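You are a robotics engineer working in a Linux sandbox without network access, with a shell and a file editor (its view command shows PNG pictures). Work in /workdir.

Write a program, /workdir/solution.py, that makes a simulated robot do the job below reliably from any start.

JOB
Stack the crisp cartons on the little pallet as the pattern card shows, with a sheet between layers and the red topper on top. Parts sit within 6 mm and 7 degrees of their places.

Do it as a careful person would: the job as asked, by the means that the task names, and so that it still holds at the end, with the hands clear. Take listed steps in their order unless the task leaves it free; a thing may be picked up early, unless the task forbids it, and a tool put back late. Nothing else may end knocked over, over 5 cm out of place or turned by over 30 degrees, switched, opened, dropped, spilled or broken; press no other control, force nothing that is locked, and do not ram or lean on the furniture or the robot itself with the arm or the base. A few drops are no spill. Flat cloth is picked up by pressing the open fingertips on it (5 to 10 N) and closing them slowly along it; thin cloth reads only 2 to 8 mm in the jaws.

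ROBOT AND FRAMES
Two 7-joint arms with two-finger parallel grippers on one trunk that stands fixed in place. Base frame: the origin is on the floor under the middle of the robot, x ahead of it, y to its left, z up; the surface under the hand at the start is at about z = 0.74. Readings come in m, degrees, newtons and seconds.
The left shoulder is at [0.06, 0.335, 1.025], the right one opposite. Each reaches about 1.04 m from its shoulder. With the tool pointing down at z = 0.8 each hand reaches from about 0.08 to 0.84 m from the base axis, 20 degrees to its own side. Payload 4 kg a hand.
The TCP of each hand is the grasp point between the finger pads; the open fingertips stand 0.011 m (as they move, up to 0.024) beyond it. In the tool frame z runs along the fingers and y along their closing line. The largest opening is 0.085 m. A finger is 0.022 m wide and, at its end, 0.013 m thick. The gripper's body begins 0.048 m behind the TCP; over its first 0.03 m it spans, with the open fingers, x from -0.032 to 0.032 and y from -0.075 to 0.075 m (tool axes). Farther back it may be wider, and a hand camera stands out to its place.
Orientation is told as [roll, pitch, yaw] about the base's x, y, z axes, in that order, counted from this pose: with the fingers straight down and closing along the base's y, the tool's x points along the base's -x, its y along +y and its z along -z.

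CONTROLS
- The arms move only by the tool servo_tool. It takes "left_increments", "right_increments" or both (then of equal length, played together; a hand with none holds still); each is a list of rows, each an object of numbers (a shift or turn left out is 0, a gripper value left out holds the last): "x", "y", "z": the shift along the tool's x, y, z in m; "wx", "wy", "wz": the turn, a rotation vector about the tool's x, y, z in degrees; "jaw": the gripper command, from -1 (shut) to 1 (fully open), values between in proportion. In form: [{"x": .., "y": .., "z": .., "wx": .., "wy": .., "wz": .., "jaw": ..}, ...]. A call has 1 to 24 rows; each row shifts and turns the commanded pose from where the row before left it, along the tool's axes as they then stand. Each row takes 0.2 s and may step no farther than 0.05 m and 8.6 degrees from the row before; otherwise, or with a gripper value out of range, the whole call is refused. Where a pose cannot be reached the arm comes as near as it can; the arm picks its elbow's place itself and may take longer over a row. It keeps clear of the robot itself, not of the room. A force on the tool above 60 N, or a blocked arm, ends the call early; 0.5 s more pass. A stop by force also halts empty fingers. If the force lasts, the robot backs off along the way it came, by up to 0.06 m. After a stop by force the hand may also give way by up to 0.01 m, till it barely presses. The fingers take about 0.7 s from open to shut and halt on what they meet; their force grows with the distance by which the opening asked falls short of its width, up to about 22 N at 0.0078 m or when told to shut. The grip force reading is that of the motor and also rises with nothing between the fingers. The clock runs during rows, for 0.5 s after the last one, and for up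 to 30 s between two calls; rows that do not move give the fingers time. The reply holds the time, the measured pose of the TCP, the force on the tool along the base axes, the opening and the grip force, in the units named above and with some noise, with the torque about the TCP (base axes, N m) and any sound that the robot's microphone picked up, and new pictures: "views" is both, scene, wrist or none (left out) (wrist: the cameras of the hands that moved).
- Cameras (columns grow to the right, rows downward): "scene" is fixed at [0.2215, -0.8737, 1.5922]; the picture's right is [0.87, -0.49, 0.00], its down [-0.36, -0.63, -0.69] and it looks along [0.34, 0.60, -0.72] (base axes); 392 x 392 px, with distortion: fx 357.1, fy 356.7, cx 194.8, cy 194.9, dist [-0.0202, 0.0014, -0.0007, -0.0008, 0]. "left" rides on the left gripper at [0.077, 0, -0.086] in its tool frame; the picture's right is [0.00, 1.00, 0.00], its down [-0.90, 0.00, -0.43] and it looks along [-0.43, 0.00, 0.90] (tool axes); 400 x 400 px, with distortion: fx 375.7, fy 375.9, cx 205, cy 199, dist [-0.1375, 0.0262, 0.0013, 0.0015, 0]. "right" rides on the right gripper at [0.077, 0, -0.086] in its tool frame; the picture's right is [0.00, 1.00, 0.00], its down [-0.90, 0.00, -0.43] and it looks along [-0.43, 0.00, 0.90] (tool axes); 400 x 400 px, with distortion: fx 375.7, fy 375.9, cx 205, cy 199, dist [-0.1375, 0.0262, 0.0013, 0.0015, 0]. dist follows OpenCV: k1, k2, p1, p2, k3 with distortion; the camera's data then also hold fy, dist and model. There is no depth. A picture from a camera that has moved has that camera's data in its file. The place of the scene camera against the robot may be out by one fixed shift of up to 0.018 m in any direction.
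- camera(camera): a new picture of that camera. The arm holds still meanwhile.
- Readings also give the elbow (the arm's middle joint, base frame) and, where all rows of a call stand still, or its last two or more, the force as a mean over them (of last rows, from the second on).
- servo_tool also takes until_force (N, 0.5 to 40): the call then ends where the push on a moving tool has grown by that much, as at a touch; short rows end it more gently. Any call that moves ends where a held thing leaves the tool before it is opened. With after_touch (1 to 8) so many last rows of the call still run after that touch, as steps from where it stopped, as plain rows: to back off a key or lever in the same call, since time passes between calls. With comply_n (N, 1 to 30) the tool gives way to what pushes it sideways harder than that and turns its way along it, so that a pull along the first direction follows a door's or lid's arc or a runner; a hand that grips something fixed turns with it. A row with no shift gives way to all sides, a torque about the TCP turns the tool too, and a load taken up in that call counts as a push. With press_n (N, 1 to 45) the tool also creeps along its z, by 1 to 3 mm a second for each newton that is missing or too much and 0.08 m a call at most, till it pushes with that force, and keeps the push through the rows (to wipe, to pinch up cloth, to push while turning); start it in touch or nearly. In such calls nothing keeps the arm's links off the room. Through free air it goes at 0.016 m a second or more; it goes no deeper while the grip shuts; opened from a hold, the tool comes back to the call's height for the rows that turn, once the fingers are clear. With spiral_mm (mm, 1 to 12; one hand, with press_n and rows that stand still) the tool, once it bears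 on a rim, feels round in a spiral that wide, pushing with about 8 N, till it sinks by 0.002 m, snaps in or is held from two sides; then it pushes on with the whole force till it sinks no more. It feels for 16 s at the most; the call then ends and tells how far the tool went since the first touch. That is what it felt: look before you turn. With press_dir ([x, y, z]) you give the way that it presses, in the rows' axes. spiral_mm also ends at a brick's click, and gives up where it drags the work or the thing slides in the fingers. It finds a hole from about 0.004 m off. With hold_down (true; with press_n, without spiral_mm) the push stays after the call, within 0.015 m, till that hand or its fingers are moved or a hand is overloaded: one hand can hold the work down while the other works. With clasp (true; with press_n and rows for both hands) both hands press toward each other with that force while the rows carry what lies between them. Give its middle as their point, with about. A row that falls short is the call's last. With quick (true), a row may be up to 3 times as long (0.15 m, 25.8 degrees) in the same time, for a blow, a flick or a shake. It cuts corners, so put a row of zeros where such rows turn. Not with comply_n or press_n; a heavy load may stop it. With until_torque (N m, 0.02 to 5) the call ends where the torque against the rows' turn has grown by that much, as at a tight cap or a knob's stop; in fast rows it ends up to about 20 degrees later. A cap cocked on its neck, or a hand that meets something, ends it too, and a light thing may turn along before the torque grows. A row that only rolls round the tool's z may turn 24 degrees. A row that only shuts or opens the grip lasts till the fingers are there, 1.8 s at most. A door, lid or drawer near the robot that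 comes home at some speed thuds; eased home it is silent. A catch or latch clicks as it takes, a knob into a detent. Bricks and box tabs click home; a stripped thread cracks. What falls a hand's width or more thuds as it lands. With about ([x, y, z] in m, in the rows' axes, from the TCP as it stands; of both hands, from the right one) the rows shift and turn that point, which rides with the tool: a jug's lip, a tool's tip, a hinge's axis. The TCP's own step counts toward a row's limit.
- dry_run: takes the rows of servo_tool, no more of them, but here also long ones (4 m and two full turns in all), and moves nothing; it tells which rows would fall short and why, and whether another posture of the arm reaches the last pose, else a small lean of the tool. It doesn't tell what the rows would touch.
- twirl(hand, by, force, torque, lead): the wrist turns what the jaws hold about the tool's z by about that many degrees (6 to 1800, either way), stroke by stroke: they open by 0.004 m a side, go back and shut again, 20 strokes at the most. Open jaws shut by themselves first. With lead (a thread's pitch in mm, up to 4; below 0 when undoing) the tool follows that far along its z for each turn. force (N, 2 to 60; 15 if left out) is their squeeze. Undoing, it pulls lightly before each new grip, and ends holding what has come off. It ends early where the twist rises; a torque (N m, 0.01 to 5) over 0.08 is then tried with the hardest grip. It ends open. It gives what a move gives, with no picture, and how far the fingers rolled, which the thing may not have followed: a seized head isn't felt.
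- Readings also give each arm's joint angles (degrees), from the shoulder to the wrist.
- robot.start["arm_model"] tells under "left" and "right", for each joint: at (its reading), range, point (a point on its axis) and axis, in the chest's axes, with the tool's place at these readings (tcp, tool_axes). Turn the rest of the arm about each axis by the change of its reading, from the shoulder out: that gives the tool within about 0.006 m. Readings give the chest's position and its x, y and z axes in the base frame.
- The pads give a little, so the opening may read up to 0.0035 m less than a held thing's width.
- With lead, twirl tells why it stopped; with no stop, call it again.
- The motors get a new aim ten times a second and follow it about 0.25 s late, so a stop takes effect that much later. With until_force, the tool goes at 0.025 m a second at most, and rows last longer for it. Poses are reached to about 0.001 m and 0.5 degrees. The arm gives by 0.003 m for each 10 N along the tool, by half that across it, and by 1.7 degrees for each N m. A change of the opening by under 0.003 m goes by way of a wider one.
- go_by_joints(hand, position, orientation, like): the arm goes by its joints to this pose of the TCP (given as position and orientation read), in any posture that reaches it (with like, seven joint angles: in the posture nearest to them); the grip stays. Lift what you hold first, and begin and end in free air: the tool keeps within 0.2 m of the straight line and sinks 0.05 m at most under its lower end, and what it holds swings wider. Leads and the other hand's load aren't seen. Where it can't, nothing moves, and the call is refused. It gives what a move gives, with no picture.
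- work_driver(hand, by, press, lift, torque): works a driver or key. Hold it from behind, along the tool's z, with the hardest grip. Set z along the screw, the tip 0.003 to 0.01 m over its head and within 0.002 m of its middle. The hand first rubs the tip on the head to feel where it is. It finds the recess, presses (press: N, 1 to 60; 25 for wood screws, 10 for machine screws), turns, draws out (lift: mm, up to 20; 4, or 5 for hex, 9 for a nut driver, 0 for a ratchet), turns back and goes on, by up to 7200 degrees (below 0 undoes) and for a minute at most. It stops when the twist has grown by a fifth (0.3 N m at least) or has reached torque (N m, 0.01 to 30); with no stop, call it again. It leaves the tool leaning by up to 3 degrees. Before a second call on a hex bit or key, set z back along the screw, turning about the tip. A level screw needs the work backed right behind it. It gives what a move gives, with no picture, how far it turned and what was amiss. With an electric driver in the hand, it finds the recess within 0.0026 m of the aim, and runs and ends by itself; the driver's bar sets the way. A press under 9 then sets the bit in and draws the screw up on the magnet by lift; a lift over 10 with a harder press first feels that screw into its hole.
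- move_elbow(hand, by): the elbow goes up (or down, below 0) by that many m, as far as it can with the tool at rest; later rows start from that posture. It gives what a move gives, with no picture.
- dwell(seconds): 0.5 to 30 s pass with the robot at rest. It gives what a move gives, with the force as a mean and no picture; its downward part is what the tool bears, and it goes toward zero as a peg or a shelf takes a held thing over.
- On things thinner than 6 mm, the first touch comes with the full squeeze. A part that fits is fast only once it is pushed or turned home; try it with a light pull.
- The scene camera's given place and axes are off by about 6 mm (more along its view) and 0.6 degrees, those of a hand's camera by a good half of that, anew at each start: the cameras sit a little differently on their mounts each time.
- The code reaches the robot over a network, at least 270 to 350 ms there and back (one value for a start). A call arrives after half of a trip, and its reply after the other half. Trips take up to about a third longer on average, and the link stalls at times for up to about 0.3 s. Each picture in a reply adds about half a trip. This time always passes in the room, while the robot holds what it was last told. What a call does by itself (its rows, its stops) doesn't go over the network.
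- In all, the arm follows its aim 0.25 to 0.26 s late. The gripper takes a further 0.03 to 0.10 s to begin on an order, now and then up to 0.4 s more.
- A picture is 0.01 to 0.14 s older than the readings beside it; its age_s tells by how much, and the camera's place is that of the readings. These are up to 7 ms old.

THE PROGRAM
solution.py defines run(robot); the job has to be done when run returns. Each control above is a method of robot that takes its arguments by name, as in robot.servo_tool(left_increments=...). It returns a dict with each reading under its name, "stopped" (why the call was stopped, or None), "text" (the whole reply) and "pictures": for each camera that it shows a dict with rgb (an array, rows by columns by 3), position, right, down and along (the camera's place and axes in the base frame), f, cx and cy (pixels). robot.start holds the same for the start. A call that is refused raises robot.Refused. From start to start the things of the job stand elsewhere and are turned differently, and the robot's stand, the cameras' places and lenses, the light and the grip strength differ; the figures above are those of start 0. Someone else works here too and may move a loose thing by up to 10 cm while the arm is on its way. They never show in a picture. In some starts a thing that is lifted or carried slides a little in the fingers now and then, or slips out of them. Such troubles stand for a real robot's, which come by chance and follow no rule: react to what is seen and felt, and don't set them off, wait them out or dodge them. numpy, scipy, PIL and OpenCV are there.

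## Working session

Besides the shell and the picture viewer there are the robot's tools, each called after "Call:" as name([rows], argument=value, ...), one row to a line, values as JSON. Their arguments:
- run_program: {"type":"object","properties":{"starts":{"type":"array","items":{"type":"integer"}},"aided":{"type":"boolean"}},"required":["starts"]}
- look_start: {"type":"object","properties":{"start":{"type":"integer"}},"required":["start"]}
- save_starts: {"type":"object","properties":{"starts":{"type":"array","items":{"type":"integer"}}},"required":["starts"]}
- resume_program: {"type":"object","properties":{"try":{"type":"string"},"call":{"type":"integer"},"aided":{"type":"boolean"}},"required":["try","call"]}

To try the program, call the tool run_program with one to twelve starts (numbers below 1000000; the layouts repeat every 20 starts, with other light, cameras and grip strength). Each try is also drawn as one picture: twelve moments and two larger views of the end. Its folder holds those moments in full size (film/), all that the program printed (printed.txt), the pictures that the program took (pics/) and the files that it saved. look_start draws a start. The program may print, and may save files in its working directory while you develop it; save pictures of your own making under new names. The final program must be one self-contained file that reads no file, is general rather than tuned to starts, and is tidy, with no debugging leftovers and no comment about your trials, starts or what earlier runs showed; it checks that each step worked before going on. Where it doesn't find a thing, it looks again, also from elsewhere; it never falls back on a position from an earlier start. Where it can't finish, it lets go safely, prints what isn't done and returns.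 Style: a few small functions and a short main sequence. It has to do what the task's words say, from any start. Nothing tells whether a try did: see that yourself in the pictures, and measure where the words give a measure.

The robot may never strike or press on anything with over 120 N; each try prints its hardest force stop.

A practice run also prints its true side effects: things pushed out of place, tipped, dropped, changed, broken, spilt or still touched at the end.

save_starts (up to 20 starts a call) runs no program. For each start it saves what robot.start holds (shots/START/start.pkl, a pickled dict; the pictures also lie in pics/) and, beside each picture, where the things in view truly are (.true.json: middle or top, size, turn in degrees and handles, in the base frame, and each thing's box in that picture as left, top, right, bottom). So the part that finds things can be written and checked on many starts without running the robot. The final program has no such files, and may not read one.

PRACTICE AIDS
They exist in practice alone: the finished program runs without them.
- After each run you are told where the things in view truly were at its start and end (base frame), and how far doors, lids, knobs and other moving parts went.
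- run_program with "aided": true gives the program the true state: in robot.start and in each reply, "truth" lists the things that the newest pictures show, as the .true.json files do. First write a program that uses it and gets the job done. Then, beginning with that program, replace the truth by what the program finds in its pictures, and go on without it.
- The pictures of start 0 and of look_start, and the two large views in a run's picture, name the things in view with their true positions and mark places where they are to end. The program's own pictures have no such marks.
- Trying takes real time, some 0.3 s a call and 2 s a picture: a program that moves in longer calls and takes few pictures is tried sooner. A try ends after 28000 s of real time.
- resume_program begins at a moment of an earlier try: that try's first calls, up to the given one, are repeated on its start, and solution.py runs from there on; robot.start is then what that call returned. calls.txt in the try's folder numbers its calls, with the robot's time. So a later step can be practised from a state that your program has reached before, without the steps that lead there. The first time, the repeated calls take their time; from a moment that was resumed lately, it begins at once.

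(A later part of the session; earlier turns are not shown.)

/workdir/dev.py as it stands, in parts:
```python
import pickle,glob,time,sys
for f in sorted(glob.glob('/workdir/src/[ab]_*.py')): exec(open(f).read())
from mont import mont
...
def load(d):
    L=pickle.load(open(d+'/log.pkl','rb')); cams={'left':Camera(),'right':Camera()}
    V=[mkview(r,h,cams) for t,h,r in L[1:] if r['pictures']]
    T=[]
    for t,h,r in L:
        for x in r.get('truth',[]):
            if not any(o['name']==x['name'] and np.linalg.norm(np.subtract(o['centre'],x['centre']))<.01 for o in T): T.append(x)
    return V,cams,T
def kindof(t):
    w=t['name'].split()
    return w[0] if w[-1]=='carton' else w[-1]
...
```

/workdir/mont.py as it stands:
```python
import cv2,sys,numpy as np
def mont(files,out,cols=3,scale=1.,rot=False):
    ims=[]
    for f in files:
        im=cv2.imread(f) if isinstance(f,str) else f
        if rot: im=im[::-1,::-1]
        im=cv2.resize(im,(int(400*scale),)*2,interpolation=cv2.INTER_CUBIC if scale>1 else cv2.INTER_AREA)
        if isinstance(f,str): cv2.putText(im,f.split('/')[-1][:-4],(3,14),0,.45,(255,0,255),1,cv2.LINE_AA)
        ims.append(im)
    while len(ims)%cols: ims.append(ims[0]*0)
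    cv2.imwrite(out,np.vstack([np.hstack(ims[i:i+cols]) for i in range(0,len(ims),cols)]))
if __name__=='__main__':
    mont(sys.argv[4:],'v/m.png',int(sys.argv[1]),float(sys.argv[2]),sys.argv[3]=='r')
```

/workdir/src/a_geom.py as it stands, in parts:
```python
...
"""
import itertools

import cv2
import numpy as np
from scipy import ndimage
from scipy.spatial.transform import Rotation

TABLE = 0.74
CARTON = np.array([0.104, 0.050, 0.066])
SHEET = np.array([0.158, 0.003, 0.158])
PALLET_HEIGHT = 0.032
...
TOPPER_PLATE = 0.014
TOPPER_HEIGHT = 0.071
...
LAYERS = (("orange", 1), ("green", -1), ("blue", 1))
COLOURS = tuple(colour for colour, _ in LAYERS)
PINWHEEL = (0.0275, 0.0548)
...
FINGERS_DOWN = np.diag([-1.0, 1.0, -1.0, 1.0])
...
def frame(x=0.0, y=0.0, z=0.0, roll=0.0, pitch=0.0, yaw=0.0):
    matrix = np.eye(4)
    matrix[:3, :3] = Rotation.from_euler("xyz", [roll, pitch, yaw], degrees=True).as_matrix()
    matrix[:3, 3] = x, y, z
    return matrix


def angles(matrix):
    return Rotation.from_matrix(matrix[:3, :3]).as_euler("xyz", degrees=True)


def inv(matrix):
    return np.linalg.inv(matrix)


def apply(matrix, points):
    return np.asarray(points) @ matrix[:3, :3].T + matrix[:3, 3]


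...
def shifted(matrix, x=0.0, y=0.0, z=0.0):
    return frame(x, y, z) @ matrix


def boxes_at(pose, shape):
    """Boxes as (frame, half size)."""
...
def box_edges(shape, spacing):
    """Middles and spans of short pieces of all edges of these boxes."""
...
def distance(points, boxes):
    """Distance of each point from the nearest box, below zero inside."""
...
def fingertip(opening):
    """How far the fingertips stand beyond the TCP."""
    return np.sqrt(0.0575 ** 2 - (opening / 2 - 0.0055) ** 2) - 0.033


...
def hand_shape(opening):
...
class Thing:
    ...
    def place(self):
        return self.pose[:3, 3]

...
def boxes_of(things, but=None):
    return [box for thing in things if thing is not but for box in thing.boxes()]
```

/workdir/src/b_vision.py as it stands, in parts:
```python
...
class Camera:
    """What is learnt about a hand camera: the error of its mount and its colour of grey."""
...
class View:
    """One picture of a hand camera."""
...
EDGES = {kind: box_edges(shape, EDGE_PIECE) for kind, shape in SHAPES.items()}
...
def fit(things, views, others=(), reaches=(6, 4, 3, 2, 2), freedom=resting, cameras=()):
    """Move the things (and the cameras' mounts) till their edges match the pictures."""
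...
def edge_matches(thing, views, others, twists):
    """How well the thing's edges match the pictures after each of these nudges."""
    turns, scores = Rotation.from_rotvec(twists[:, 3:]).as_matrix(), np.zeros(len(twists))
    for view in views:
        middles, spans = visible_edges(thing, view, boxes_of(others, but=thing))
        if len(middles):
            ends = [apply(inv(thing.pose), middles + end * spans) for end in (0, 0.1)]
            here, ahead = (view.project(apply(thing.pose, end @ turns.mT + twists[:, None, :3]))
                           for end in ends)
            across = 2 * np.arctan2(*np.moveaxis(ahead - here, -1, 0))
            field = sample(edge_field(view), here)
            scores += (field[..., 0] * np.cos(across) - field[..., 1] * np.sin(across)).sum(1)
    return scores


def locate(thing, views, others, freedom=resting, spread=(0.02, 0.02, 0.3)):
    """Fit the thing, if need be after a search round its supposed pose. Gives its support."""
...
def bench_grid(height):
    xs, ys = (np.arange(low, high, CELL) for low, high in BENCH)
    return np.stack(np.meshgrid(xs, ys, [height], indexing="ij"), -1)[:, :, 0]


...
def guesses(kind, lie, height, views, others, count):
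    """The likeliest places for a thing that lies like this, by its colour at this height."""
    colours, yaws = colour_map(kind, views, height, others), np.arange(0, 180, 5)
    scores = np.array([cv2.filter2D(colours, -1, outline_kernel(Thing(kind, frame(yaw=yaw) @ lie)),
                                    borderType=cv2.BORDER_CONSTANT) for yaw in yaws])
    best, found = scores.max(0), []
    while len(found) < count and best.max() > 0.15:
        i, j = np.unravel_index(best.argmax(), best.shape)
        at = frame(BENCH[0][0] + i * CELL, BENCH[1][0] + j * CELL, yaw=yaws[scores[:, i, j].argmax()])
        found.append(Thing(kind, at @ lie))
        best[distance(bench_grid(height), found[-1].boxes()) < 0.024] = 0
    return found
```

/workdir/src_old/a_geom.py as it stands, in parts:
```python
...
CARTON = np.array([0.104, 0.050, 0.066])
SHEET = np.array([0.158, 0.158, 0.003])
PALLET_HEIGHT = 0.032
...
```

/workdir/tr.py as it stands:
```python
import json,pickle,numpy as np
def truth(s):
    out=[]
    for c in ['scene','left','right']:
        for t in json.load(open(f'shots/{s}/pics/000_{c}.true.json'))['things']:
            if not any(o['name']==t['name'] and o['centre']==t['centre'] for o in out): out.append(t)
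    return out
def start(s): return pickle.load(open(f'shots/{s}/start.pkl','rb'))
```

```bash
cd /workdir; sed -i 's/turns = Rotation/turns = Rotation/; s/end @ turns.mT/end @ turns/; s/turns, scores = Rotation.from_rotvec(twists\[:, 3:\]).as_matrix()/turns, scores = Rotation.from_rotvec(-twists[:, 3:]).as_matrix()/' src/b_vision.py
cat > src/c_motion.py <<'E'


# ---------------------------------------------------------------- moving

WRIST = 0.31              # from the TCP back to the middle of the wrist
REACH = (0.255, 0.722)    # of the wrist from the shoulder
MARGIN = 0.025            # kept round everything on the way
OPEN = 0.085


class Mishap(Exception):
    """A step didn't work; the job may go on after another look."""


def hand_points(opening):
    return box_edges(hand_shape(opening), 0.008)[0]


def headroom(points, things):
    """How far these points have to rise to pass over the things and over any stray carton."""
    floor = np.full(len(points), TABLE + CARTON[2])
    for at, half in boxes_of(things):
        top = at[2, 3] + np.abs(at[2, :3]) @ half
        if top > floor.min() + 0.002:
            over = distance(points * (1, 1, 0) + (0, 0, at[2, 3]), [(at, half)]) < MARGIN
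            floor[over] = np.maximum(floor[over], top)
    return np.max(floor + MARGIN - points[:, 2])


def rows_through(tools):
    """Rows for servo_tool that lead from the first of these poses straight through the others."""
    rows = []
    for last, tool in zip(tools, tools[1:]):
        step = inv(last) @ tool
        turn = Rotation.from_matrix(step[:3, :3]).as_rotvec(degrees=True)
        count = int(max(np.linalg.norm(step[:3, 3]) / 0.04, np.linalg.norm(turn) / 8.4)) + 1
        for i in range(count):
            shift = Rotation.from_rotvec(-turn * i / count, degrees=True).apply(step[:3, 3])
            rows.append(dict(zip(("x", "y", "z", "wx", "wy", "wz"), (np.r_[shift, turn] / count).tolist())))
    return rows


class Arm:
    def __init__(self, robot, side):
        self.robot, self.side, self.reading = robot, side, robot.start
        self.sign = 1 if side == "left" else -1
        self.shoulder = np.array([0.06, 0.335 * self.sign, 1.025])
        self.home = frame(0.42, 0.60 * self.sign, 1.08, yaw=150 * self.sign) @ FINGERS_DOWN
        self.camera = Camera()
        self.load = None    # the thing in the fingers
        self.grip = None    # the tool's pose in that thing's frame

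    @property
    def tool(self):
        position, orientation = (self.reading[f"{self.side}_{name}"] for name in ("position", "orientation"))
        return frame(*position, *orientation) @ FINGERS_DOWN

    @property
    def opening(self):
        return self.reading[f"{self.side}_grip_width"]

    def bearing(self, tool):
        """The wrist's place from the shoulder, and how far the last joint is wound up (0 to 360)."""
        wrist = apply(tool, (0, 0, -WRIST)) - self.shoulder
        heading = np.degrees(np.arctan2(wrist[1], wrist[0]))
        return wrist, (self.sign * (angles(tool @ FINGERS_DOWN)[2] - heading) + 20) % 360 - 20, heading

    def strain(self, tool):
        """0 for an easy pose, more near the arm's limits, infinite beyond them."""
        wrist, wind, _ = self.bearing(tool)
        reach = np.linalg.norm(wrist)
        if not (REACH[0] < reach < REACH[1] and 35 < wind < 325):
            return np.inf
        return (max(0, reach - 0.66) + max(0, 0.29 - np.hypot(*wrist[:2]))) / 0.04 + max(0, abs(wind - 180) - 110) / 50

    def route(self, goal, things):
        """Poses that swing round the shoulder to the goal, just high enough to clear everything."""
        ends = []
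        for tool in (self.tool, goal):
            x, y, _ = tool[:3, 3] - self.shoulder
            _, wind, heading = self.bearing(tool)
            ends.append(np.r_[np.hypot(x, y), np.arctan2(y, x), tool[2, 3],
                              angles(tool @ FINGERS_DOWN)[:2], heading + self.sign * wind])
        count = int(max(np.linalg.norm((goal - self.tool)[:3, 3]) / 0.028,
                        np.linalg.norm((ends[1] - ends[0])[3:]) / 8)) + 2
        tools = [frame(*self.shoulder[:2] + radius * np.array([np.cos(swing), np.sin(swing)]), *rest)
                 @ FINGERS_DOWN for radius, swing, *rest in np.linspace(*ends, count)]
        points = hand_points(self.opening)
        if self.load:
            points = np.vstack([points, apply(inv(self.grip), EDGES[self.load.kind][0])])
        heights = [tool[2, 3] + max(0, headroom(apply(tool, points), things)) for tool in tools]
        apart = np.abs(np.arange(count) - np.arange(count)[:, None])
        for tool, height in zip(tools, (heights - 0.025 * np.maximum(apart - 1, 0)).max(1)):
            tool[2, 3] = height
        return tools

    def play(self, rows, **options):
        """Runs the rows; gives why they were stopped, if they were."""
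        for first in range(0, len(rows), 24):
            self.reading = self.robot.servo_tool(**{f"{self.side}_increments": rows[first:first + 24]}, **options)
            if self.load:
                self.load.pose = self.tool @ inv(self.grip)
                if not self.holds(self.load):
                    lost, self.load = self.load, None
                    raise Mishap(f"the {lost.kind} part left the fingers")
            if self.reading["stopped"]:
                return self.reading["stopped"]
        return None

    def holds(self, thing):
        least, most = GRIPS[thing.kind].held
        return least < self.opening < most

    def move(self, *tools, **options):
        if self.play(rows_through([self.tool, *tools]), **options):
            raise Mishap("the hand met something on its way")

    def settle(self, tool):
        for _ in range(4):
            self.move(tool)
            error = inv(tool) @ self.tool
            if np.linalg.norm(error[:3, 3]) < 0.0007 and np.abs(angles(error)).max() < 0.5:
                return
        if np.linalg.norm(error[:3, 3]) > 0.003:
            raise Mishap("the hand doesn't reach its place")

    def feel(self, tool, force):
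        """Goes slowly to this pose or to a touch; gives the distance that is left."""
        self.play(rows_through([self.tool, tool]), until_force=force)
        return np.linalg.norm((tool - self.tool)[:3, 3])

    def set_fingers(self, opening):
        self.play([{"jaw": 2 * opening / OPEN - 1}, {"x": 0}])

    def look(self):
        self.play([{"x": 0}] * 2, views="wrist")
        return View(self.reading["pictures"][self.side], self.camera, self.tool, self.opening)


# ---------------------------------------------------------------- planning

# The TCP's height in the thing's frame, the openings to come with, the opening to ask for,
# the readings that tell of a hold, and the grips along it that may be used.
Grip = namedtuple("Grip", "height openings squeeze held shifts")
GRIPS = {colour: Grip(0.023, (0.074, 0.066, 0.061, 0.057), 0.045, (0.0465, 0.054), (0, -0.014, 0.014))
         for colour in COLOURS}
GRIPS["sheet"] = Grip(0.073, (0.030,), 0, (0.001, 0.007), (0,))
GRIPS["topper"] = Grip(0.062, (0.050,), 0.008, (0.0095, 0.02), (0,))
HOVER = 0.06
RELEASE = 0.010    # how much wider than a thing the fingers open to let it go

Plan = namedtuple("Plan", "cost arm thing grip opening place")


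def clearance(points, things):
    near = [thing for thing in things if np.linalg.norm(thing.place - points.mean(0)) < 0.45]
    return distance(points, boxes_of(near)).min()


def tightness(gap):
    return np.inf if gap < 0.0015 else max(0, 0.008 - gap) / 0.003


def place_gap(thing, grip, place, others):
    """The least room round the hand and the thing when it is set down here."""
    width = thing.shape[-1][1][1]
    waist = EDGES[thing.kind][0] * (1, 1, 0.2) + (0, 0, 0.01)
    return min(clearance(apply(place @ grip, hand_points(width + RELEASE)), others),
               clearance(apply(place, waist), others) + 0.002)


def plans(arms, thing, place, things):
    """All ways in which one hand can bring the thing to this place, or to it turned about."""
    others, spec = [other for other in things if other is not thing], GRIPS[thing.kind]
    width = thing.shape[-1][1][1]
    for shift, lean, yaw in itertools.product(spec.shifts, (0, -25, 25), (0, 180)):
        grip = frame(x=shift, z=spec.height, pitch=lean) @ frame(yaw=yaw) @ FINGERS_DOWN
        gap, opening = max((min(clearance(apply(thing.pose @ grip, hand_points(opening)), others),
                                (opening - width) / 2), opening) for opening in spec.openings)
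        for goal in (place, place @ frame(yaw=180)):
            cost = abs(shift) / 0.02 + abs(lean) / 12 + tightness(gap) + tightness(place_gap(thing, grip, goal, others))
            for arm in arms:
                strain = sum(max(arm.strain(shifted(pose @ grip, z=up)) for up in (0, HOVER))
                             for pose in (thing.pose, goal))
                yield Plan(cost + strain, arm, thing, grip, opening, goal)


def cheapest(options):
    return min((plan for plan in options if plan.cost < np.inf), key=lambda plan: plan.cost, default=None)
E
cat > src/d_job.py <<'E'


# ---------------------------------------------------------------- the bench

STOCK = {"pallet": 1, **dict.fromkeys(COLOURS, 4), "sheet": 2, "topper": 1}
SUPPORT = {"sheet": 0.5, "topper": 0.6}    # the share of edges needed to believe in a thing
# Places of the TCP (x, y, yaw) from which the hands look over the bench.
LOOKOUTS = {"right": ((0.55, -0.15, -90), (0.55, -0.42, -90), (0.48, -0.50, -180),
                      (0.50, -0.20, -180), (0.42, -0.55, -270), (0.58, -0.33, -270)),
            "left": ((0.45, 0.00, 90), (0.58, 0.15, 90), (0.55, 0.26, 180),
                     (0.48, 0.05, 180), (0.41, 0.32, 270), (0.57, 0.15, 270))}


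class Unfinished(Exception):
    """The job can't go on."""


def believed(thing, share):
    return share >= SUPPORT.get(thing.kind, 0.7)


class Bench:
    """The two arms and what is known about the things."""

    def __init__(self, robot):
        self.right, self.left = self.arms = Arm(robot, "right"), Arm(robot, "left")
        self.built, self.loose = [], []
        self.level = TABLE

    @property
    def things(self):
        return self.built + self.loose

    def of(self, kind):
        return [thing for thing in self.loose if thing.kind == kind]

    def park(self, arm):
        if np.linalg.norm((arm.tool - arm.home)[:3, 3]) > 0.03:
            arm.move(*arm.route(arm.home, self.things))

    def travel(self, arm, goal):
        """Brings the hand to the goal, or as near over it as is clear."""
        self.park(self.left if arm is self.right else self.right)
        arm.move(*arm.route(goal, [thing for thing in self.things if thing is not arm.load]))

    def look_from(self, arm, x, y, z, yaw):
        self.travel(arm, frame(x, y, z, yaw=yaw) @ FINGERS_DOWN)
        return arm.look()

    def look_over(self, attempt):
        views = []
        for arm in self.arms:
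            arm.set_fingers(OPEN)
            views += [self.look_from(arm, x - 0.015 * attempt, y, 1.10 + 0.02 * attempt, yaw + 15 * attempt * arm.sign)
                      for x, y, yaw in LOOKOUTS[arm.side]]
        return views

    def look_closely(self, arm, x, y, z):
        arm.set_fingers(OPEN)
        return [self.look_from(arm, x, y - 0.04 * side, z + 0.17, 90 * side) for side in (-1, 1)]

    def rough_finds(self, kind, views, count):
        """Guesses at where things of this kind are, on the table or on the stack."""
        if kind == "pallet":
            return guesses(kind, frame(z=TABLE + PALLET_HEIGHT), TABLE + PALLET_HEIGHT, views, [], count)
        if kind == "sheet":
            return guesses(kind, frame(z=TABLE + 0.085), TABLE + 0.158, views, self.things, count)
        found = []
        for floor in {TABLE, self.level}:
            if kind == "topper":
                plates = guesses(kind, frame(z=floor), floor + TOPPER_PLATE, views, self.things, 1)
                found += [Thing(kind, plate.pose @ frame(yaw=yaw)) for plate in plates for yaw in (0, 90)]
            else:
                found += guesses(kind, frame(z=floor + CARTON[2] / 2), floor + CARTON[2], views, self.things, count)
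        return found

    def missing(self):
        return {kind: count - sum(thing.kind == kind for thing in self.things)
                for kind, count in STOCK.items() if sum(thing.kind == kind for thing in self.things) < count}

    def update(self, views):
        """Keeps the loose things that the pictures bear out, and finds the missing ones."""
        things = self.things
        self.loose = [thing for thing in self.loose if believed(thing, locate(thing, views, things))]
        for kind, count in self.missing().items():
            finds = self.rough_finds(kind, views, count + 2)
            shares = [locate(find, views, [thing for thing in self.things if not overlap(thing, find)]) for find in finds]
            for i in np.argsort(shares)[::-1]:
                if (kind in self.missing() and believed(finds[i], shares[i])
                        and not any(overlap(thing, finds[i]) for thing in self.things)):
                    self.loose.append(finds[i])

    def first_look(self):
        """Finds the things and, with the surest of them, the error of the cameras' mounts."""
        views = self.look_over(0)
        cameras = [arm.camera for arm in self.arms]
        for kind, count in (("pallet", 1), *((colour, 3) for colour in COLOURS)):
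            self.loose += self.rough_finds(kind, views, count)
        fit(self.loose, views, reaches=(7, 6, 4, 3, 2, 2), cameras=cameras)
        self.survey(views)
        if not self.of("pallet"):
            raise Unfinished("the pallet wasn't found")
        pallet = self.of("pallet")[0]
        views += self.look_closely(self.left, *pallet.place + (0, 0.25, 0.02))
        views += self.look_closely(self.right, *pallet.place)
        sure = [thing for thing in self.loose if thing.kind in ("pallet", *COLOURS)]
        fit(sure, views, [thing for thing in self.loose if thing not in sure], (4, 3, 2, 2, 2), cameras=cameras)
        self.update(views)
        self.settle_level([pallet], pallet.place[2])
        return frame(*pallet.place, yaw=(angles(pallet.pose)[2] + 45) % 90 - 45)

    def survey(self, views=None):
        """Looks over the whole bench, and again from elsewhere while something is missing."""
        views = views or self.look_over(0)
        self.update(views)
        for attempt in (1, 2):
            if self.missing():
                views += self.look_over(attempt)
                self.update(views)

    def settle_level(self, things, top):
        self.built += things
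        self.loose = [thing for thing in self.loose if thing not in things]
        self.level = top


def overlap(one, other):
    return distance(apply(other.pose, np.array([box[0] for box in other.shape]) + EDGES[other.kind][0][:, None] * 0.5).reshape(-1, 3),
                    boxes_at(one.pose, [(middle, np.maximum(size, 0.02)) for middle, size in one.shape])).min() < 0


# ---------------------------------------------------------------- handling

def misfit(thing, place):
    """How far the thing is from its place, as a share of what is allowed."""
    error = inv(place) @ thing.pose
    period = 90 if thing.kind == "sheet" else 180
    axis = error[:3, 0] if abs(error[2, 0]) < 0.7 else error[:3, 2]
    turn = (np.degrees(np.arctan2(axis[1], axis[0])) + period / 2) % period - period / 2
    return max(np.linalg.norm(error[:3, 3]) / 0.006, abs(turn) / 7)


def pick_up(bench, plan):
    arm, thing = plan.arm, plan.thing
    bench.travel(arm, shifted(thing.pose @ plan.grip, z=HOVER))
    arm.set_fingers(OPEN)
    expected = thing.pose
    if not believed(thing, locate(thing, [arm.look()], bench.things)) or misfit(thing, expected) > 1.5:
        raise Mishap(f"the {thing.kind} part isn't where it was")
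    arm.set_fingers(plan.opening)
    tool = thing.pose @ plan.grip
    arm.settle(shifted(tool, z=0.042))
    if arm.feel(tool, 4) > 0.005:
        arm.move(shifted(arm.tool, z=HOVER))
        raise Mishap(f"the fingers landed on something at the {thing.kind} part")
    arm.set_fingers(GRIPS[thing.kind].squeeze)
    if not arm.holds(thing):
        let_go(arm, plan.opening)
        raise Mishap(f"the {thing.kind} part wasn't gripped")
    arm.load, arm.grip = thing, plan.grip
    arm.move(shifted(arm.tool, z=0.045))


def check_grip(bench, arm):
    """Sees how the load sits in the fingers now; it may have slid."""
    view = arm.look()
    share = locate(arm.load, [view], [], gripped, (0.02, 0.025, 0.45))
    if believed(arm.load, share):
        arm.grip = inv(arm.load.pose) @ arm.tool


def let_go(arm, opening):
    arm.load = None
    arm.set_fingers(opening)
    arm.move(shifted(arm.tool, z=HOVER + 0.01))


def put_down(bench, arm, place):
    thing = arm.load
    others = [other for other in bench.things if other is not thing]
    bench.travel(arm, shifted(place @ arm.grip, z=0.03))
    check_grip(bench, arm)
    if place_gap(thing, arm.grip, place, others) < 0:
        raise Mishap(f"the {thing.kind} part has slid too far to be set down here")
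    arm.settle(shifted(place @ arm.grip, z=thing.place[2] - place[2, 3]))
    if arm.feel(shifted(place @ arm.grip, z=0.012), 3) > 0.005:
        raise Mishap(f"the {thing.kind} part landed on something")
    check_grip(bench, arm)
    arm.settle(shifted(place @ arm.grip, z=0.006))
    arm.feel(shifted(place @ arm.grip, z=-0.003), 2.5)
    let_go(arm, thing.shape[-1][1][1] + RELEASE)
    thing.pose = place
    arm.set_fingers(OPEN)
    if not believed(thing, locate(thing, [arm.look()], others)):
        raise Mishap(f"the {thing.kind} part isn't where it was set down")


def spare_places(bench, thing):
    """Free places on the table beside the pallet, the nearest first."""
    x, y, _ = bench.built[0].place
    others = [other for other in bench.things if other is not thing]
    height = TABLE + (CARTON[2] / 2 if thing.kind in COLOURS else 0)
    places = [frame(x + ahead, y + side * aside, height, yaw=yaw) for aside in np.arange(0.19, 0.42, 0.03)
              for side in (1, -1) for ahead in np.arange(-0.07, 0.19, 0.03) for yaw in (90, 0)]
    return [place for place in places if clearance(apply(place, EDGES[thing.kind][0]), others) > 0.03]


def next_plan(bench, candidates, places):
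    """The best way to fill the first of the places that leaves the others easy to reach."""
    def rest(thing):
        costs = [[min(min(plan.cost for plan in plans(bench.arms, other, place, [])), 9) for place in places[1:]]
                 for other in candidates if other is not thing]
        costs = np.reshape(costs, (len(candidates) - 1, len(places) - 1))
        return costs[linear_sum_assignment(costs)].sum()

    options = [cheapest(plans(bench.arms, thing, places[0], bench.things)) for thing in candidates]
    return cheapest(plan._replace(cost=plan.cost + rest(plan.thing)) for plan in options if plan)


def making_room(bench, candidates, place):
    """A way to set one carton aside after which the place can be filled."""
    spots = [place[:3, 3]] + [thing.place for thing in candidates]
    for thing in bench.loose:
        if thing.kind in COLOURS and np.linalg.norm(thing.place - spots, axis=1).min() < 0.13:
            for spare in spare_places(bench, thing)[::3][:6]:
                plan = cheapest(plans(bench.arms, thing, spare, bench.things))
                after = [Thing(thing.kind, spare) if other is thing else other for other in bench.things]
                if plan and any(cheapest(plans(bench.arms, moved, place, after))
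                                for moved, other in zip(after, bench.things) if other in candidates):
                    return plan
    raise Mishap(f"no way was found to bring a {candidates[0].kind} part")


def bring_part(bench, candidates, places):
    plan = next_plan(bench, candidates, places) or making_room(bench, candidates, places[0])
    pick_up(bench, plan)
    put_down(bench, plan.arm, plan.place)


def lay_sheet(bench, sheet, place):
    """Lays a sheet from the rack on the stack, sticking out on the right, where the finger is."""
    arm, spec = bench.right, GRIPS["sheet"]
    grip = frame(z=spec.height, yaw=0 if sheet.pose[1, 0] < 0 else 180) @ FINGERS_DOWN
    pick_up(bench, Plan(0, arm, sheet, grip, spec.openings[0], place))
    x, y, z = place[:3, 3]
    arm.move(shifted(arm.tool, z=0.01), frame(x + 0.13, y - 0.04, 1.09, yaw=-90) @ FINGERS_DOWN)
    far_edge = frame(x, y + SHEET[0] / 2 - 0.022, z + 0.006, roll=-65, yaw=180) @ FINGERS_DOWN
    tool = far_edge @ frame(z=-spec.height - SHEET[2] / 2)
    bench.travel(arm, tool)
    arm.settle(shifted(tool, z=0.025))
    arm.feel(tool, 2)
    arm.load = None
    arm.set_fingers(OPEN)
    arm.feel(shifted(arm.tool, z=-0.025), 3)
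    arm.move(shifted(arm.tool, y=-0.05), shifted(arm.tool, y=-0.06, z=0.10))
    sheet.pose = shifted(place, y=-0.025)
    if not believed(sheet, locate(sheet, bench.look_closely(arm, x, y, z), bench.things, spread=(0.04, 0.04, 0.5))):
        raise Mishap("the sheet isn't on the stack")


def square_sheet(bench, sheet, place):
    """Pushes the edge that sticks out most till it is flush with the cartons."""
    arm = bench.right
    edges = apply(sheet.pose, EDGES["sheet"][0])
    sides = [frame(*place[:3, 3], yaw=angles(place)[2] + yaw) for yaw in (0, 90, 180, 270)]
    out, side = max(((apply(inv(side), edges)[:, 0].max(), side) for side in sides), key=lambda pair: pair[0])
    flush, start = (side @ frame(x=edge + 0.011, z=fingertip(OPEN) - 0.008) for edge in (SHEET[0] / 2 + 0.001, out + 0.008))
    turn = min((frame(yaw=yaw) @ FINGERS_DOWN for yaw in (0, 180)), key=lambda turn: arm.strain(start @ turn) + (turn[0, 0] > 0) * 0.1)
    arm.set_fingers(OPEN)
    bench.travel(arm, shifted(start @ turn, z=0.04))
    arm.settle(shifted(start @ turn, z=0.02))
    if arm.feel(start @ turn, 2) < 0.003:
        arm.feel(flush @ turn, 3)
        arm.move(arm.tool @ inv(turn) @ frame(x=0.008) @ turn)
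    arm.move(shifted(arm.tool, z=0.05))
    if not believed(sheet, locate(sheet, bench.look_closely(arm, *place[:3, 3]), bench.things, spread=(0.04, 0.04, 0.5))):
        raise Mishap("the sheet isn't on the stack")


def recover(bench):
    """Sets down whatever is still held, and looks over the bench afresh."""
    for arm in bench.arms:
        if arm.load:
            set_aside(bench, arm)
    bench.survey()


def set_aside(bench, arm):
    thing = arm.load
    places = [place for place in spare_places(bench, thing) if arm.strain(place @ arm.grip) < 2]
    if places and thing.kind != "sheet":
        bench.travel(arm, shifted(places[0] @ arm.grip, z=0.03))
    arm.feel(shifted(arm.tool, z=TABLE + 0.03 - arm.tool[2, 3]), 3)
    let_go(arm, OPEN)


# ---------------------------------------------------------------- the job

def pattern(pallet):
    """The levels of the stack from the bottom up: kind, places and the height of the top."""
    base = pallet
    for colour, hand in LAYERS:
        if base is not pallet:
            yield "sheet", [base @ frame(z=SHEET[1] / 2, roll=90)], base[2, 3] + SHEET[1]
            base = shifted(base, z=SHEET[1])
        yield colour, [base @ frame(yaw=hand * yaw) @ frame(PINWHEEL[1], hand * PINWHEEL[0], CARTON[2] / 2, yaw=90)
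                       for yaw in (0, 90, 180, 270)], base[2, 3] + CARTON[2]
        base = shifted(base, z=CARTON[2])
    yield "topper", [base @ frame(yaw=90)], base[2, 3] + TOPPER_HEIGHT


def build_level(bench, kind, places, top):
    """Works at one level till a look from above shows all of its parts in their places."""
    checked = False
    for _ in range(len(places) + 10):
        seated = [thing for thing in bench.of(kind) if min(misfit(thing, place) for place in places) < 0.6]
        empty = [place for place in places if all(misfit(thing, place) >= 0.6 for thing in seated)]
        candidates = [thing for thing in bench.of(kind) if thing not in seated]
        if checked and not empty:
            return bench.settle_level(seated, top)
        if empty and not candidates:
            raise Unfinished(f"a {kind} part wasn't found")
        try:
            checked = False
            if not empty:
                views = bench.look_closely(bench.right, *bench.built[0].place[:2], top - 0.02)
                if not all([believed(thing, locate(thing, views, bench.things)) for thing in seated]):
                    raise Mishap(f"a {kind} part isn't where it was set down")
                checked = True
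            elif kind == "sheet":
                sheet = min(candidates, key=lambda thing: np.linalg.norm(thing.place - empty[0][:3, 3]))
                (square_sheet if abs(sheet.pose[2, 1]) > 0.9 else lay_sheet)(bench, sheet, empty[0])
            else:
                bring_part(bench, candidates, empty)
        except Mishap as mishap:
            print("Looking again:", mishap)
            recover(bench)
    raise Unfinished(f"the {kind} level didn't come right")


def run(robot):
    bench = Bench(robot)
    try:
        for level in pattern(bench.first_look()):
            build_level(bench, *level)
        print("The stack is complete.")
    except (Unfinished, Mishap, robot.Refused) as reason:
        print("Not done:", reason)
    for arm in bench.arms:
        bench.park(arm)
E
python3 - <<'E'
g=open('/workdir/src/a_geom.py').read()
g=g.replace("import itertools\n","import itertools\nfrom collections import namedtuple\nfrom functools import lru_cache\n").replace("from scipy import ndimage\n","from scipy import ndimage\nfrom scipy.optimize import linear_sum_assignment\n")
open('/workdir/src/a_geom.py','w').write(g)
m=open('/workdir/src/c_motion.py').read()
m=m.replace("def hand_points","@lru_cache(maxsize=None)\ndef hand_points")
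open('/workdir/src/c_motion.py','w').write(m)
E
sed -i "s#src/\[ab\]_#src/[abcd]_#" dev.py; grep -n "turns" src/b_vision.py
```

```text
202:    turns, scores = Rotation.from_rotvec(-twists[:, 3:]).as_matrix(), np.zeros(len(twists))
207:            here, ahead = (view.project(apply(thing.pose, end @ turns + twists[:, None, :3]))
```

```bash
cd /workdir; python3 - <<'E'
g=open('src/a_geom.py').read()
g=g.replace("SHEET = np.array([0.158, 0.003, 0.158])","SHEET = np.array([0.158, 0.158, 0.003])")
open('src/a_geom.py','w').write(g)
v=open('src/b_vision.py').read()
v=v.replace('''    best, found = scores.max(0), []
''','''    best, found = scores.max(0), []
    best[distance(bench_grid(height), boxes_of(others)) < 0.002] = 0
''')
open('src/b_vision.py','w').write(v)
m=open('src/c_motion.py').read()
m=m.replace('''        self.play([{"jaw": 2 * opening / OPEN - 1}, {"x": 0}])
''','''        if abs(opening - self.opening) > 0.001:
            self.play([{"jaw": 2 * opening / OPEN - 1}, {"x": 0}])
''')
open('src/c_motion.py','w').write(m)
d=open('src/d_job.py').read()
a=d.index("def overlap"); b=d.index("# ---------------------------------------------------------------- handling")
d=d[:a]+'''def overlap(one, other):
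    return np.linalg.norm(one.place - other.place) < 0.045


'''+d[b:]
a=d.index("    axis = error[:3, 0]"); b=d.index("def pick_up")
d=d[:a]+'''    turns = (angles(error) + (180, 180, period / 2)) % (360, 360, period) - (180, 180, period / 2)
    return max(np.linalg.norm(error[:3, 3]) / 0.006, np.abs(turns).max() / 7)


'''+d[b:]
d=d.replace('''            return guesses(kind, frame(z=TABLE + 0.085), TABLE + 0.158, views, self.things, count)
''','''            found = guesses(kind, frame(z=TABLE + 0.085, roll=90), TABLE + SHEET[1], views, self.things, count)
            return found + guesses(kind, frame(z=self.level + SHEET[2] / 2), self.level + SHEET[2], views, self.things, 1)
''')
d=d.replace("yaw=(angles(pallet.pose)[2] + 45) % 90 - 45)","yaw=angles(pallet.pose)[2] % 180 - 90)")
d=d.replace('''    arm.move(shifted(arm.tool, z=0.045))
''','')
d=d.replace('''    grip = frame(z=spec.height, yaw=0 if sheet.pose[1, 0] < 0 else 180) @ FINGERS_DOWN
''','''    grip = frame(roll=-90) @ frame(z=spec.height, yaw=0 if sheet.pose[1, 0] < 0 else 180) @ FINGERS_DOWN
''')
d=d.replace('''    arm.move(shifted(arm.tool, z=0.01), frame(x + 0.13, y - 0.04, 1.09, yaw=-90) @ FINGERS_DOWN)
    far_edge = frame(x, y + SHEET[0] / 2 - 0.022, z + 0.006, roll=-65, yaw=180) @ FINGERS_DOWN
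    tool = far_edge @ frame(z=-spec.height - SHEET[2] / 2)
''','''    arm.move(shifted(arm.tool, z=0.055), frame(x + 0.13, y - 0.04, 1.09, yaw=-90) @ FINGERS_DOWN)
    far_edge = place @ frame(0, SHEET[1] / 2 - 0.022, 0.006, roll=-65, yaw=180) @ FINGERS_DOWN
    tool = far_edge @ frame(z=-spec.height - SHEET[1] / 2)
''')
d=d.replace('''            yield "sheet", [base @ frame(z=SHEET[1] / 2, roll=90)], base[2, 3] + SHEET[1]
            base = shifted(base, z=SHEET[1])''','''            yield "sheet", [shifted(base, z=SHEET[2] / 2)], base[2, 3] + SHEET[2]
            base = shifted(base, z=SHEET[2])''')
d=d.replace("abs(sheet.pose[2, 1]) > 0.9","abs(sheet.pose[2, 2]) > 0.9")
open('src/d_job.py','w').write(d)
E
cat > wrap.py <<'E'


# ================================================================ development only
import pickle, time
np.set_printoptions(precision=1, suppress=True, linewidth=200)
LOG, STATE = [], {"truth": [], "clock": 0, "n": 0, "t0": time.time()}


class Spy:
    def __init__(self, robot):
        self.robot, self.start, self.Refused = robot, robot.start, robot.Refused

    def __getattr__(self, name):
        def call(**k):
            r = getattr(self.robot, name)(**k)
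            STATE["n"] += 1
            STATE["clock"] = r.get("clock", STATE["clock"])
            if r.get("pictures"):
                STATE["truth"] = r.get("truth", [])
            LOG.append((STATE["n"], name, k, r))
            side = "left" if "left_increments" in k or k.get("hand") == "left" else "right"
            if (r.get("stopped") and "as much as" not in r["stopped"]) or r.get("heard"):
                say("  !!", side, r.get("stopped"), r.get("heard"), r[side + "_position"], r[side + "_grip_width"])
            j = r.get(side + "_joint angles")
            if j and (j[1] < 0 or abs(j[0]) > 120 or abs(j[2]) > 150 or abs(j[6]) > 172 or j[3] > 143):
                say("  joints", side, j, r[side + "_position"])
            return r
        return call


def say(*a):
    print("[%d %.0fs]" % (STATE["n"], STATE["clock"]), *a)


def true_error(thing):
    def kind(t):
        w = t["name"].split()
        return w[0] if w[-1] == "carton" else w[-1]
    c = [t for t in STATE["truth"] if kind(t) == thing.kind]
    if not c:
        return None
    t = min(c, key=lambda t: np.linalg.norm(thing.place - t["centre"]))
    p = apply(thing.pose, (0, 0, {"topper": TOPPER_HEIGHT / 2, "pallet": -0.016}.get(thing.kind, 0)))
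    per = 90 if thing.kind == "sheet" else 180
    return np.r_[(p - t["centre"]) * 1e3, (angles(thing.pose)[2] - t["yaw"] + per / 2) % per - per / 2, t["tilt"]]


def traced():
    g = globals()
    real = dict(g)

    def locate_(thing, views, others, freedom=resting, **k):
        before = thing.pose
        share = real["locate"](thing, views, others, freedom, **k) if "spread" not in k or True else 0
        if len(views) <= 2:
            e = inv(before) @ thing.pose
            say("   locate", thing.kind, freedom.__name__, "%.2f" % share, "moved", e[:3, 3] * 1e3, angles(e), "err", true_error(thing))
            LOG.append((STATE["n"], "locate", dict(kind=thing.kind, before=before, after=thing.pose, share=share, free=freedom.__name__,
                        others=[(o.kind, o.pose) for o in others if o is not thing], n=len(views), mount=views[0].camera.mount, grey=views[0].camera.grey), None))
        return share
    g["locate"] = lambda thing, views, others, freedom=resting, spread=None: locate_(thing, views, others, freedom, **({"spread": spread} if spread else {}))

    def pick_up_(bench, plan):
        say("pick", plan.thing.kind, plan.arm.side, "cost %.1f" % plan.cost, plan.thing.place * 1e3, "->", plan.place[:3, 3] * 1e3, "grip", plan.grip[0, 3], angles(plan.grip @ FINGERS_DOWN), plan.opening)
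        real["pick_up"](bench, plan)
        say("   held", plan.arm.opening, plan.arm.reading[plan.arm.side + "_gripper_force"])
    g["pick_up"] = pick_up_

    update = Bench.update

    def update_(self, views):
        update(self, views)
        say("update: missing", self.missing(), [(t.kind, *(t.place * 1e3).round().astype(int).tolist(), round(angles(t.pose)[2])) for t in self.loose] if self.missing() or self.built else "",
            [(a.camera.mount[:3, 3] * 1e3, angles(a.camera.mount)) for a in self.arms] if not self.built else "")
    Bench.update = update_

    level = Bench.settle_level

    def level_(self, things, top):
        say("LEVEL done", things[0].kind, [true_error(t) for t in things], "real %.0f" % (time.time() - STATE["t0"]))
        level(self, things, top)
    Bench.settle_level = level_


real_run = run


def run(robot):
    traced()
    try:
        real_run(Spy(robot))
    finally:
        pickle.dump(LOG, open("log.pkl", "wb"))
        say("end, real %.0f" % (time.time() - STATE["t0"]))
E
cat > build.py <<'E'
import glob,sys
s=''.join(open(f).read() for f in sorted(glob.glob('/workdir/src/[a-z]_*.py')))
if 'dev' in sys.argv: s+=open('/workdir/wrap.py').read()
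open('/workdir/solution.py','w').write(s); compile(s,'solution.py','exec'); print(s.count('\n'),'lines')
E
python3 build.py dev
cat > t3.py <<'E'
# planner on true layouts
from dev import *
from tr import truth,start
np.set_printoptions(precision=2,suppress=True,linewidth=200)
class R: pass
for s in (map(int,sys.argv[1:]) if sys.argv[1:] else range(20)):
    r=R(); r.start=start(s); b=Bench(r); t0=time.time()
    for t in truth(s):
        k=kindof(t)
        if k not in STOCK: continue
        x,y,z=t['centre']
        th=Thing(k,frame(x,y,{'pallet':.772,'topper':.74}.get(k,z),roll=90*(k=='sheet'),yaw=t['yaw']))
        if not any(overlap(th,o) for o in b.things): (b.built if k=='pallet' else b.loose).append(th)
    out=[]
    for kind,places,top in pattern(frame(*b.built[0].place)):
        c=b.of(kind); done=[]
        if kind=='sheet':
            th=min(c,key=lambda t:t.place[0]); th.pose=places[0]; b.settle_level([th],top); continue
        places=places[:len(c)]
        while places:
            p=next_plan(b,c,places)
            if p is None:
                p=making_room(b,c,places[0]); out.append('ROOM'); p.thing.pose=p.place; continue
            out.append('%s%s%.1f%s%s'%(kind[0],p.arm.side[0].upper(),p.cost,'s'*int(abs(p.grip[0,3])>0),'l'*int(p.grip[2,2]>-.99)))
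            p.thing.pose=p.place; c.remove(p.thing); done.append(p.thing); places=places[1:]
        b.settle_level(done,top)
    print(s,' '.join(out),'%.0fs'%(time.time()-t0))
E
python3 t3.py 0 8 19
```

```text
1074 lines
0 oR1.0 oL1.4 oR2.1s oR4.6s gR0.0 gR0.2 gL0.2 gR1.8s bR0.0 bL0.3 bR0.2 bR1.6s tR0.0 25s
8 oR0.0 oR0.2 oL0.9s oL2.5s gR1.0 gR1.2 gR1.2 gL1.6s bR1.2 bL1.4 bR0.2 bR1.6s tR0.0 31s
19 oR0.0 oR0.2 oR0.2 oR1.6s gR0.7 gR0.9 gL0.9 gR1.6s bR0.3 bR0.5 bR0.2 tR0.0 27s
```

```bash
cd /workdir; python3 - <<'E'
d=open('src/d_job.py').read()
a=d.index("def next_plan"); b=d.index("def making_room")
d=d[:a]+'''def next_plan(bench, candidates, places):
    """The best way to fill the first of the places that leaves the others easy to reach."""
    costs = np.array([[least_strain(bench.arms, thing, place) for place in places[1:]] for thing in candidates])
    options = []
    for i, thing in enumerate(candidates):
        rest = np.delete(costs, i, axis=0)
        later = rest[linear_sum_assignment(rest)].sum()
        options += [plan._replace(cost=plan.cost + later) for plan in plans(bench.arms, thing, places[0], bench.things)]
    return cheapest(options)


'''+d[b:]
open('src/d_job.py','w').write(d)
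m=open('src/c_motion.py').read()
m=m.replace('''def cheapest''','''def least_strain(arms, thing, place):
    """A rough cost of bringing the thing to this place, by reach alone."""
    grips = [frame(z=GRIPS[thing.kind].height + HOVER, yaw=yaw) @ FINGERS_DOWN for yaw in (0, 180)]
    return min(6, *(sum(min(arm.strain(pose @ grip) for grip in grips) for pose in (thing.pose, place))
                    for arm in arms))


def cheapest''')
m=m.replace('''    near = [thing for thing in things if np.linalg.norm(thing.place - points.mean(0)) < 0.45]
    return distance(points, boxes_of(near)).min()''','''    low = points[points[:, 2] < points[:, 2].min() + 0.25]
    near = [thing for thing in things if np.linalg.norm((thing.place - low.mean(0))[:2]) < 0.24]
    return distance(low, boxes_of(near)).min()''')
open('src/c_motion.py','w').write(m)
E
python3 build.py dev; (OMP_NUM_THREADS=1 OPENBLAS_NUM_THREADS=1 python3 t3.py > v/t3.txt 2>&1 &) ; sleep 1; echo
```

```text
1081 lines
```

Call:
run_program(starts=[0], aided=true)

```text
start 0: the program ran to its end; ended at 3382 s after 1011 calls; force stops 0; side effects: none; picture: runs/008_start0/film.png
truly, at the start (base frame, m): orange crisp carton middle [0.377, 0.033, 0.773], turned -95.0 degrees; orange crisp carton middle [0.486, -0.341, 0.773], turned -89.0 degrees; orange crisp carton middle [0.542, 0.16, 0.773], turned -88.0 degrees; orange crisp carton middle [0.683, 0.047, 0.773], turned -87.0 degrees; tier sheet middle [0.615, -0.18, 0.825], turned -90.0 degrees; green crisp carton middle [0.395, 0.206, 0.773], turned -101.0 degrees; green crisp carton middle [0.561, 0.021, 0.773], turned -85.0 degrees; green crisp carton middle [0.373, -0.51, 0.773], turned -92.0 degrees; green crisp carton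 middle [0.638, 0.196, 0.773], turned -89.0 degrees; tier sheet middle [0.675, -0.14, 0.825], turned -90.0 degrees; blue crisp carton middle [0.466, 0.03, 0.773], turned -110.0 degrees; blue crisp carton middle [0.391, -0.324, 0.773], turned 116.0 degrees; blue crisp carton middle [0.473, 0.17, 0.773], turned -90.0 degrees; blue crisp carton middle [0.474, -0.504, 0.773], turned -91.0 degrees; display topper middle [0.633, -0.383, 0.775], turned -15.0 degrees; display pallet middle [0.47, -0.16, 0.756], turned -90.0 degrees
truly, at the end (base frame, m): orange crisp carton middle [0.527, -0.13, 0.805], turned -91.0 degrees; orange crisp carton middle [0.583, -0.576, 0.773], turned -89.0 degrees; orange crisp carton middle [0.542, 0.16, 0.773], turned -88.0 degrees; orange crisp carton middle [0.466, -0.039, 0.79], turned 179.0 degrees; tier sheet middle [0.617, -0.18, 0.825], turned -90.0 degrees; green crisp carton middle [0.395, 0.206, 0.773], turned -101.0 degrees; green crisp carton middle [0.561, 0.021, 0.773], turned -85.0 degrees; green crisp carton middle [0.373, -0.51, 0.773], turned -92.0 degrees; green crisp carton middle [0.638, 0.196, 0.773], turned -89.0 degrees; tier sheet middle [0.675, -0.14, 0.825], turned -90.0 degrees; blue crisp carton middle [0.466, 0.054, 0.773], turned -105.0 degrees; blue crisp carton middle [0.391, -0.324, 0.773], turned 116.0 degrees; blue crisp carton middle [0.473, 0.17, 0.773], turned -90.0 degrees; blue crisp carton middle [0.474, -0.504, 0.773], turned -91.0 degrees; display topper middle [0.633, -0.383, 0.775], turned -15.0 degrees; blue taster pack middle [0.47, 0.88, 0.756], turned 1.0 degrees
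179, 825, 90), ('sheet', 675, -139, 825, 90), ('topper', 633, -383, 740, 166), ('orange', 579, -575, 791, 90)] 
[917 3013s] update: missing {'orange': 1} [('orange', 543, 159, 773, 92), ('green', 561, 20, 773, 95), ('green', 372, -510, 773, 88), ('green', 638, 195, 773, 91), ('blue', 474, -503, 773, 89), ('blue', 473, 169, 773, 90), ('blue', 390, -323, 773, 116), ('orange', 526, -130, 805, 89), ('green', 395, 205, 773, 79), ('blue', 466, 53, 773, 75), ('sheet', 619, -179, 825, 90), ('sheet', 675, -139, 825, 90), ('topper', 633, -383, 740, 165), ('orange', 579, -575, 773, 90)] 
[917 3013s] pick orange right cost 0.0 [ 578.8 -575.2  773. ] -> [ 442.6 -104.5  805. ] grip 0.0 [0. 0. 0.] 0.074
[920 3054s]    locate orange resting 1.00 moved [ 0.8 -0.5  0. ] [ 0.  0. -0.] err [ 0.3  1.7  0.  -0.3  0. ]
[925 3062s]    held 0.049 8.2
[927 3069s]    locate orange gripped 0.88 moved [ 7.7 -0.   5.8] [  0.  -15.9   0. ] err [-10.2   0.1   7.1  -0.2   0. ]
Looking again: the orange part landed on something
[958 3150s] update: missing {'orange': 1} [('orange', 543, 159, 773, 92), ('green', 561, 20, 773, 95), ('green', 372, -510, 773, 87), ('green', 638, 195, 773, 91), ('blue', 474, -503, 773, 89), ('blue', 473, 169, 773, 90), ('blue', 390, -323, 773, 116), ('orange', 527, -130, 805, 89), ('green', 395, 205, 773, 79), ('blue', 466, 53, 773, 75), ('sheet', 619, -179, 825, 90), ('sheet', 675, -139, 825, 90), ('topper', 633, -383, 740, 165), ('orange', 583, -575, 792, 91)] 
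[984 3249s] update: missing {'orange': 1} [('orange', 543, 159, 773, 92), ('green', 561, 20, 773, 95), ('green', 373, -510, 773, 88), ('green', 638, 195, 773, 91), ('blue', 474, -503, 773, 89), ('blue', 473, 169, 773, 90), ('blue', 390, -323, 773, 116), ('orange', 527, -130, 805, 89), ('green', 396, 205, 773, 79), ('blue', 466, 53, 773, 75), ('sheet', 619, -179, 825, 90), ('sheet', 675, -139, 825, 90), ('topper', 633, -383, 740, 165), ('orange', 583, -576, 773, 91)] 
[1010 3347s] update: missing {'orange': 1} [('orange', 543, 159, 773, 92), ('green', 561, 20, 773, 95), ('green', 372, -510, 773, 88), ('green', 638, 195, 773, 91), ('blue', 474, -503, 773, 89), ('blue', 473, 169, 773, 90), ('blue', 390, -323, 773, 116), ('orange', 527, -130, 805, 89), ('green', 396, 205, 773, 79), ('blue', 466, 53, 773, 75), ('sheet', 619, -178, 825, 90), ('sheet', 675, -139, 825, 90), ('topper', 633, -383, 740, 165), ('orange', 583, -576, 773, 91)] 
Not done: the orange level didn't come right
[1011 3382s] end, real 4583
```

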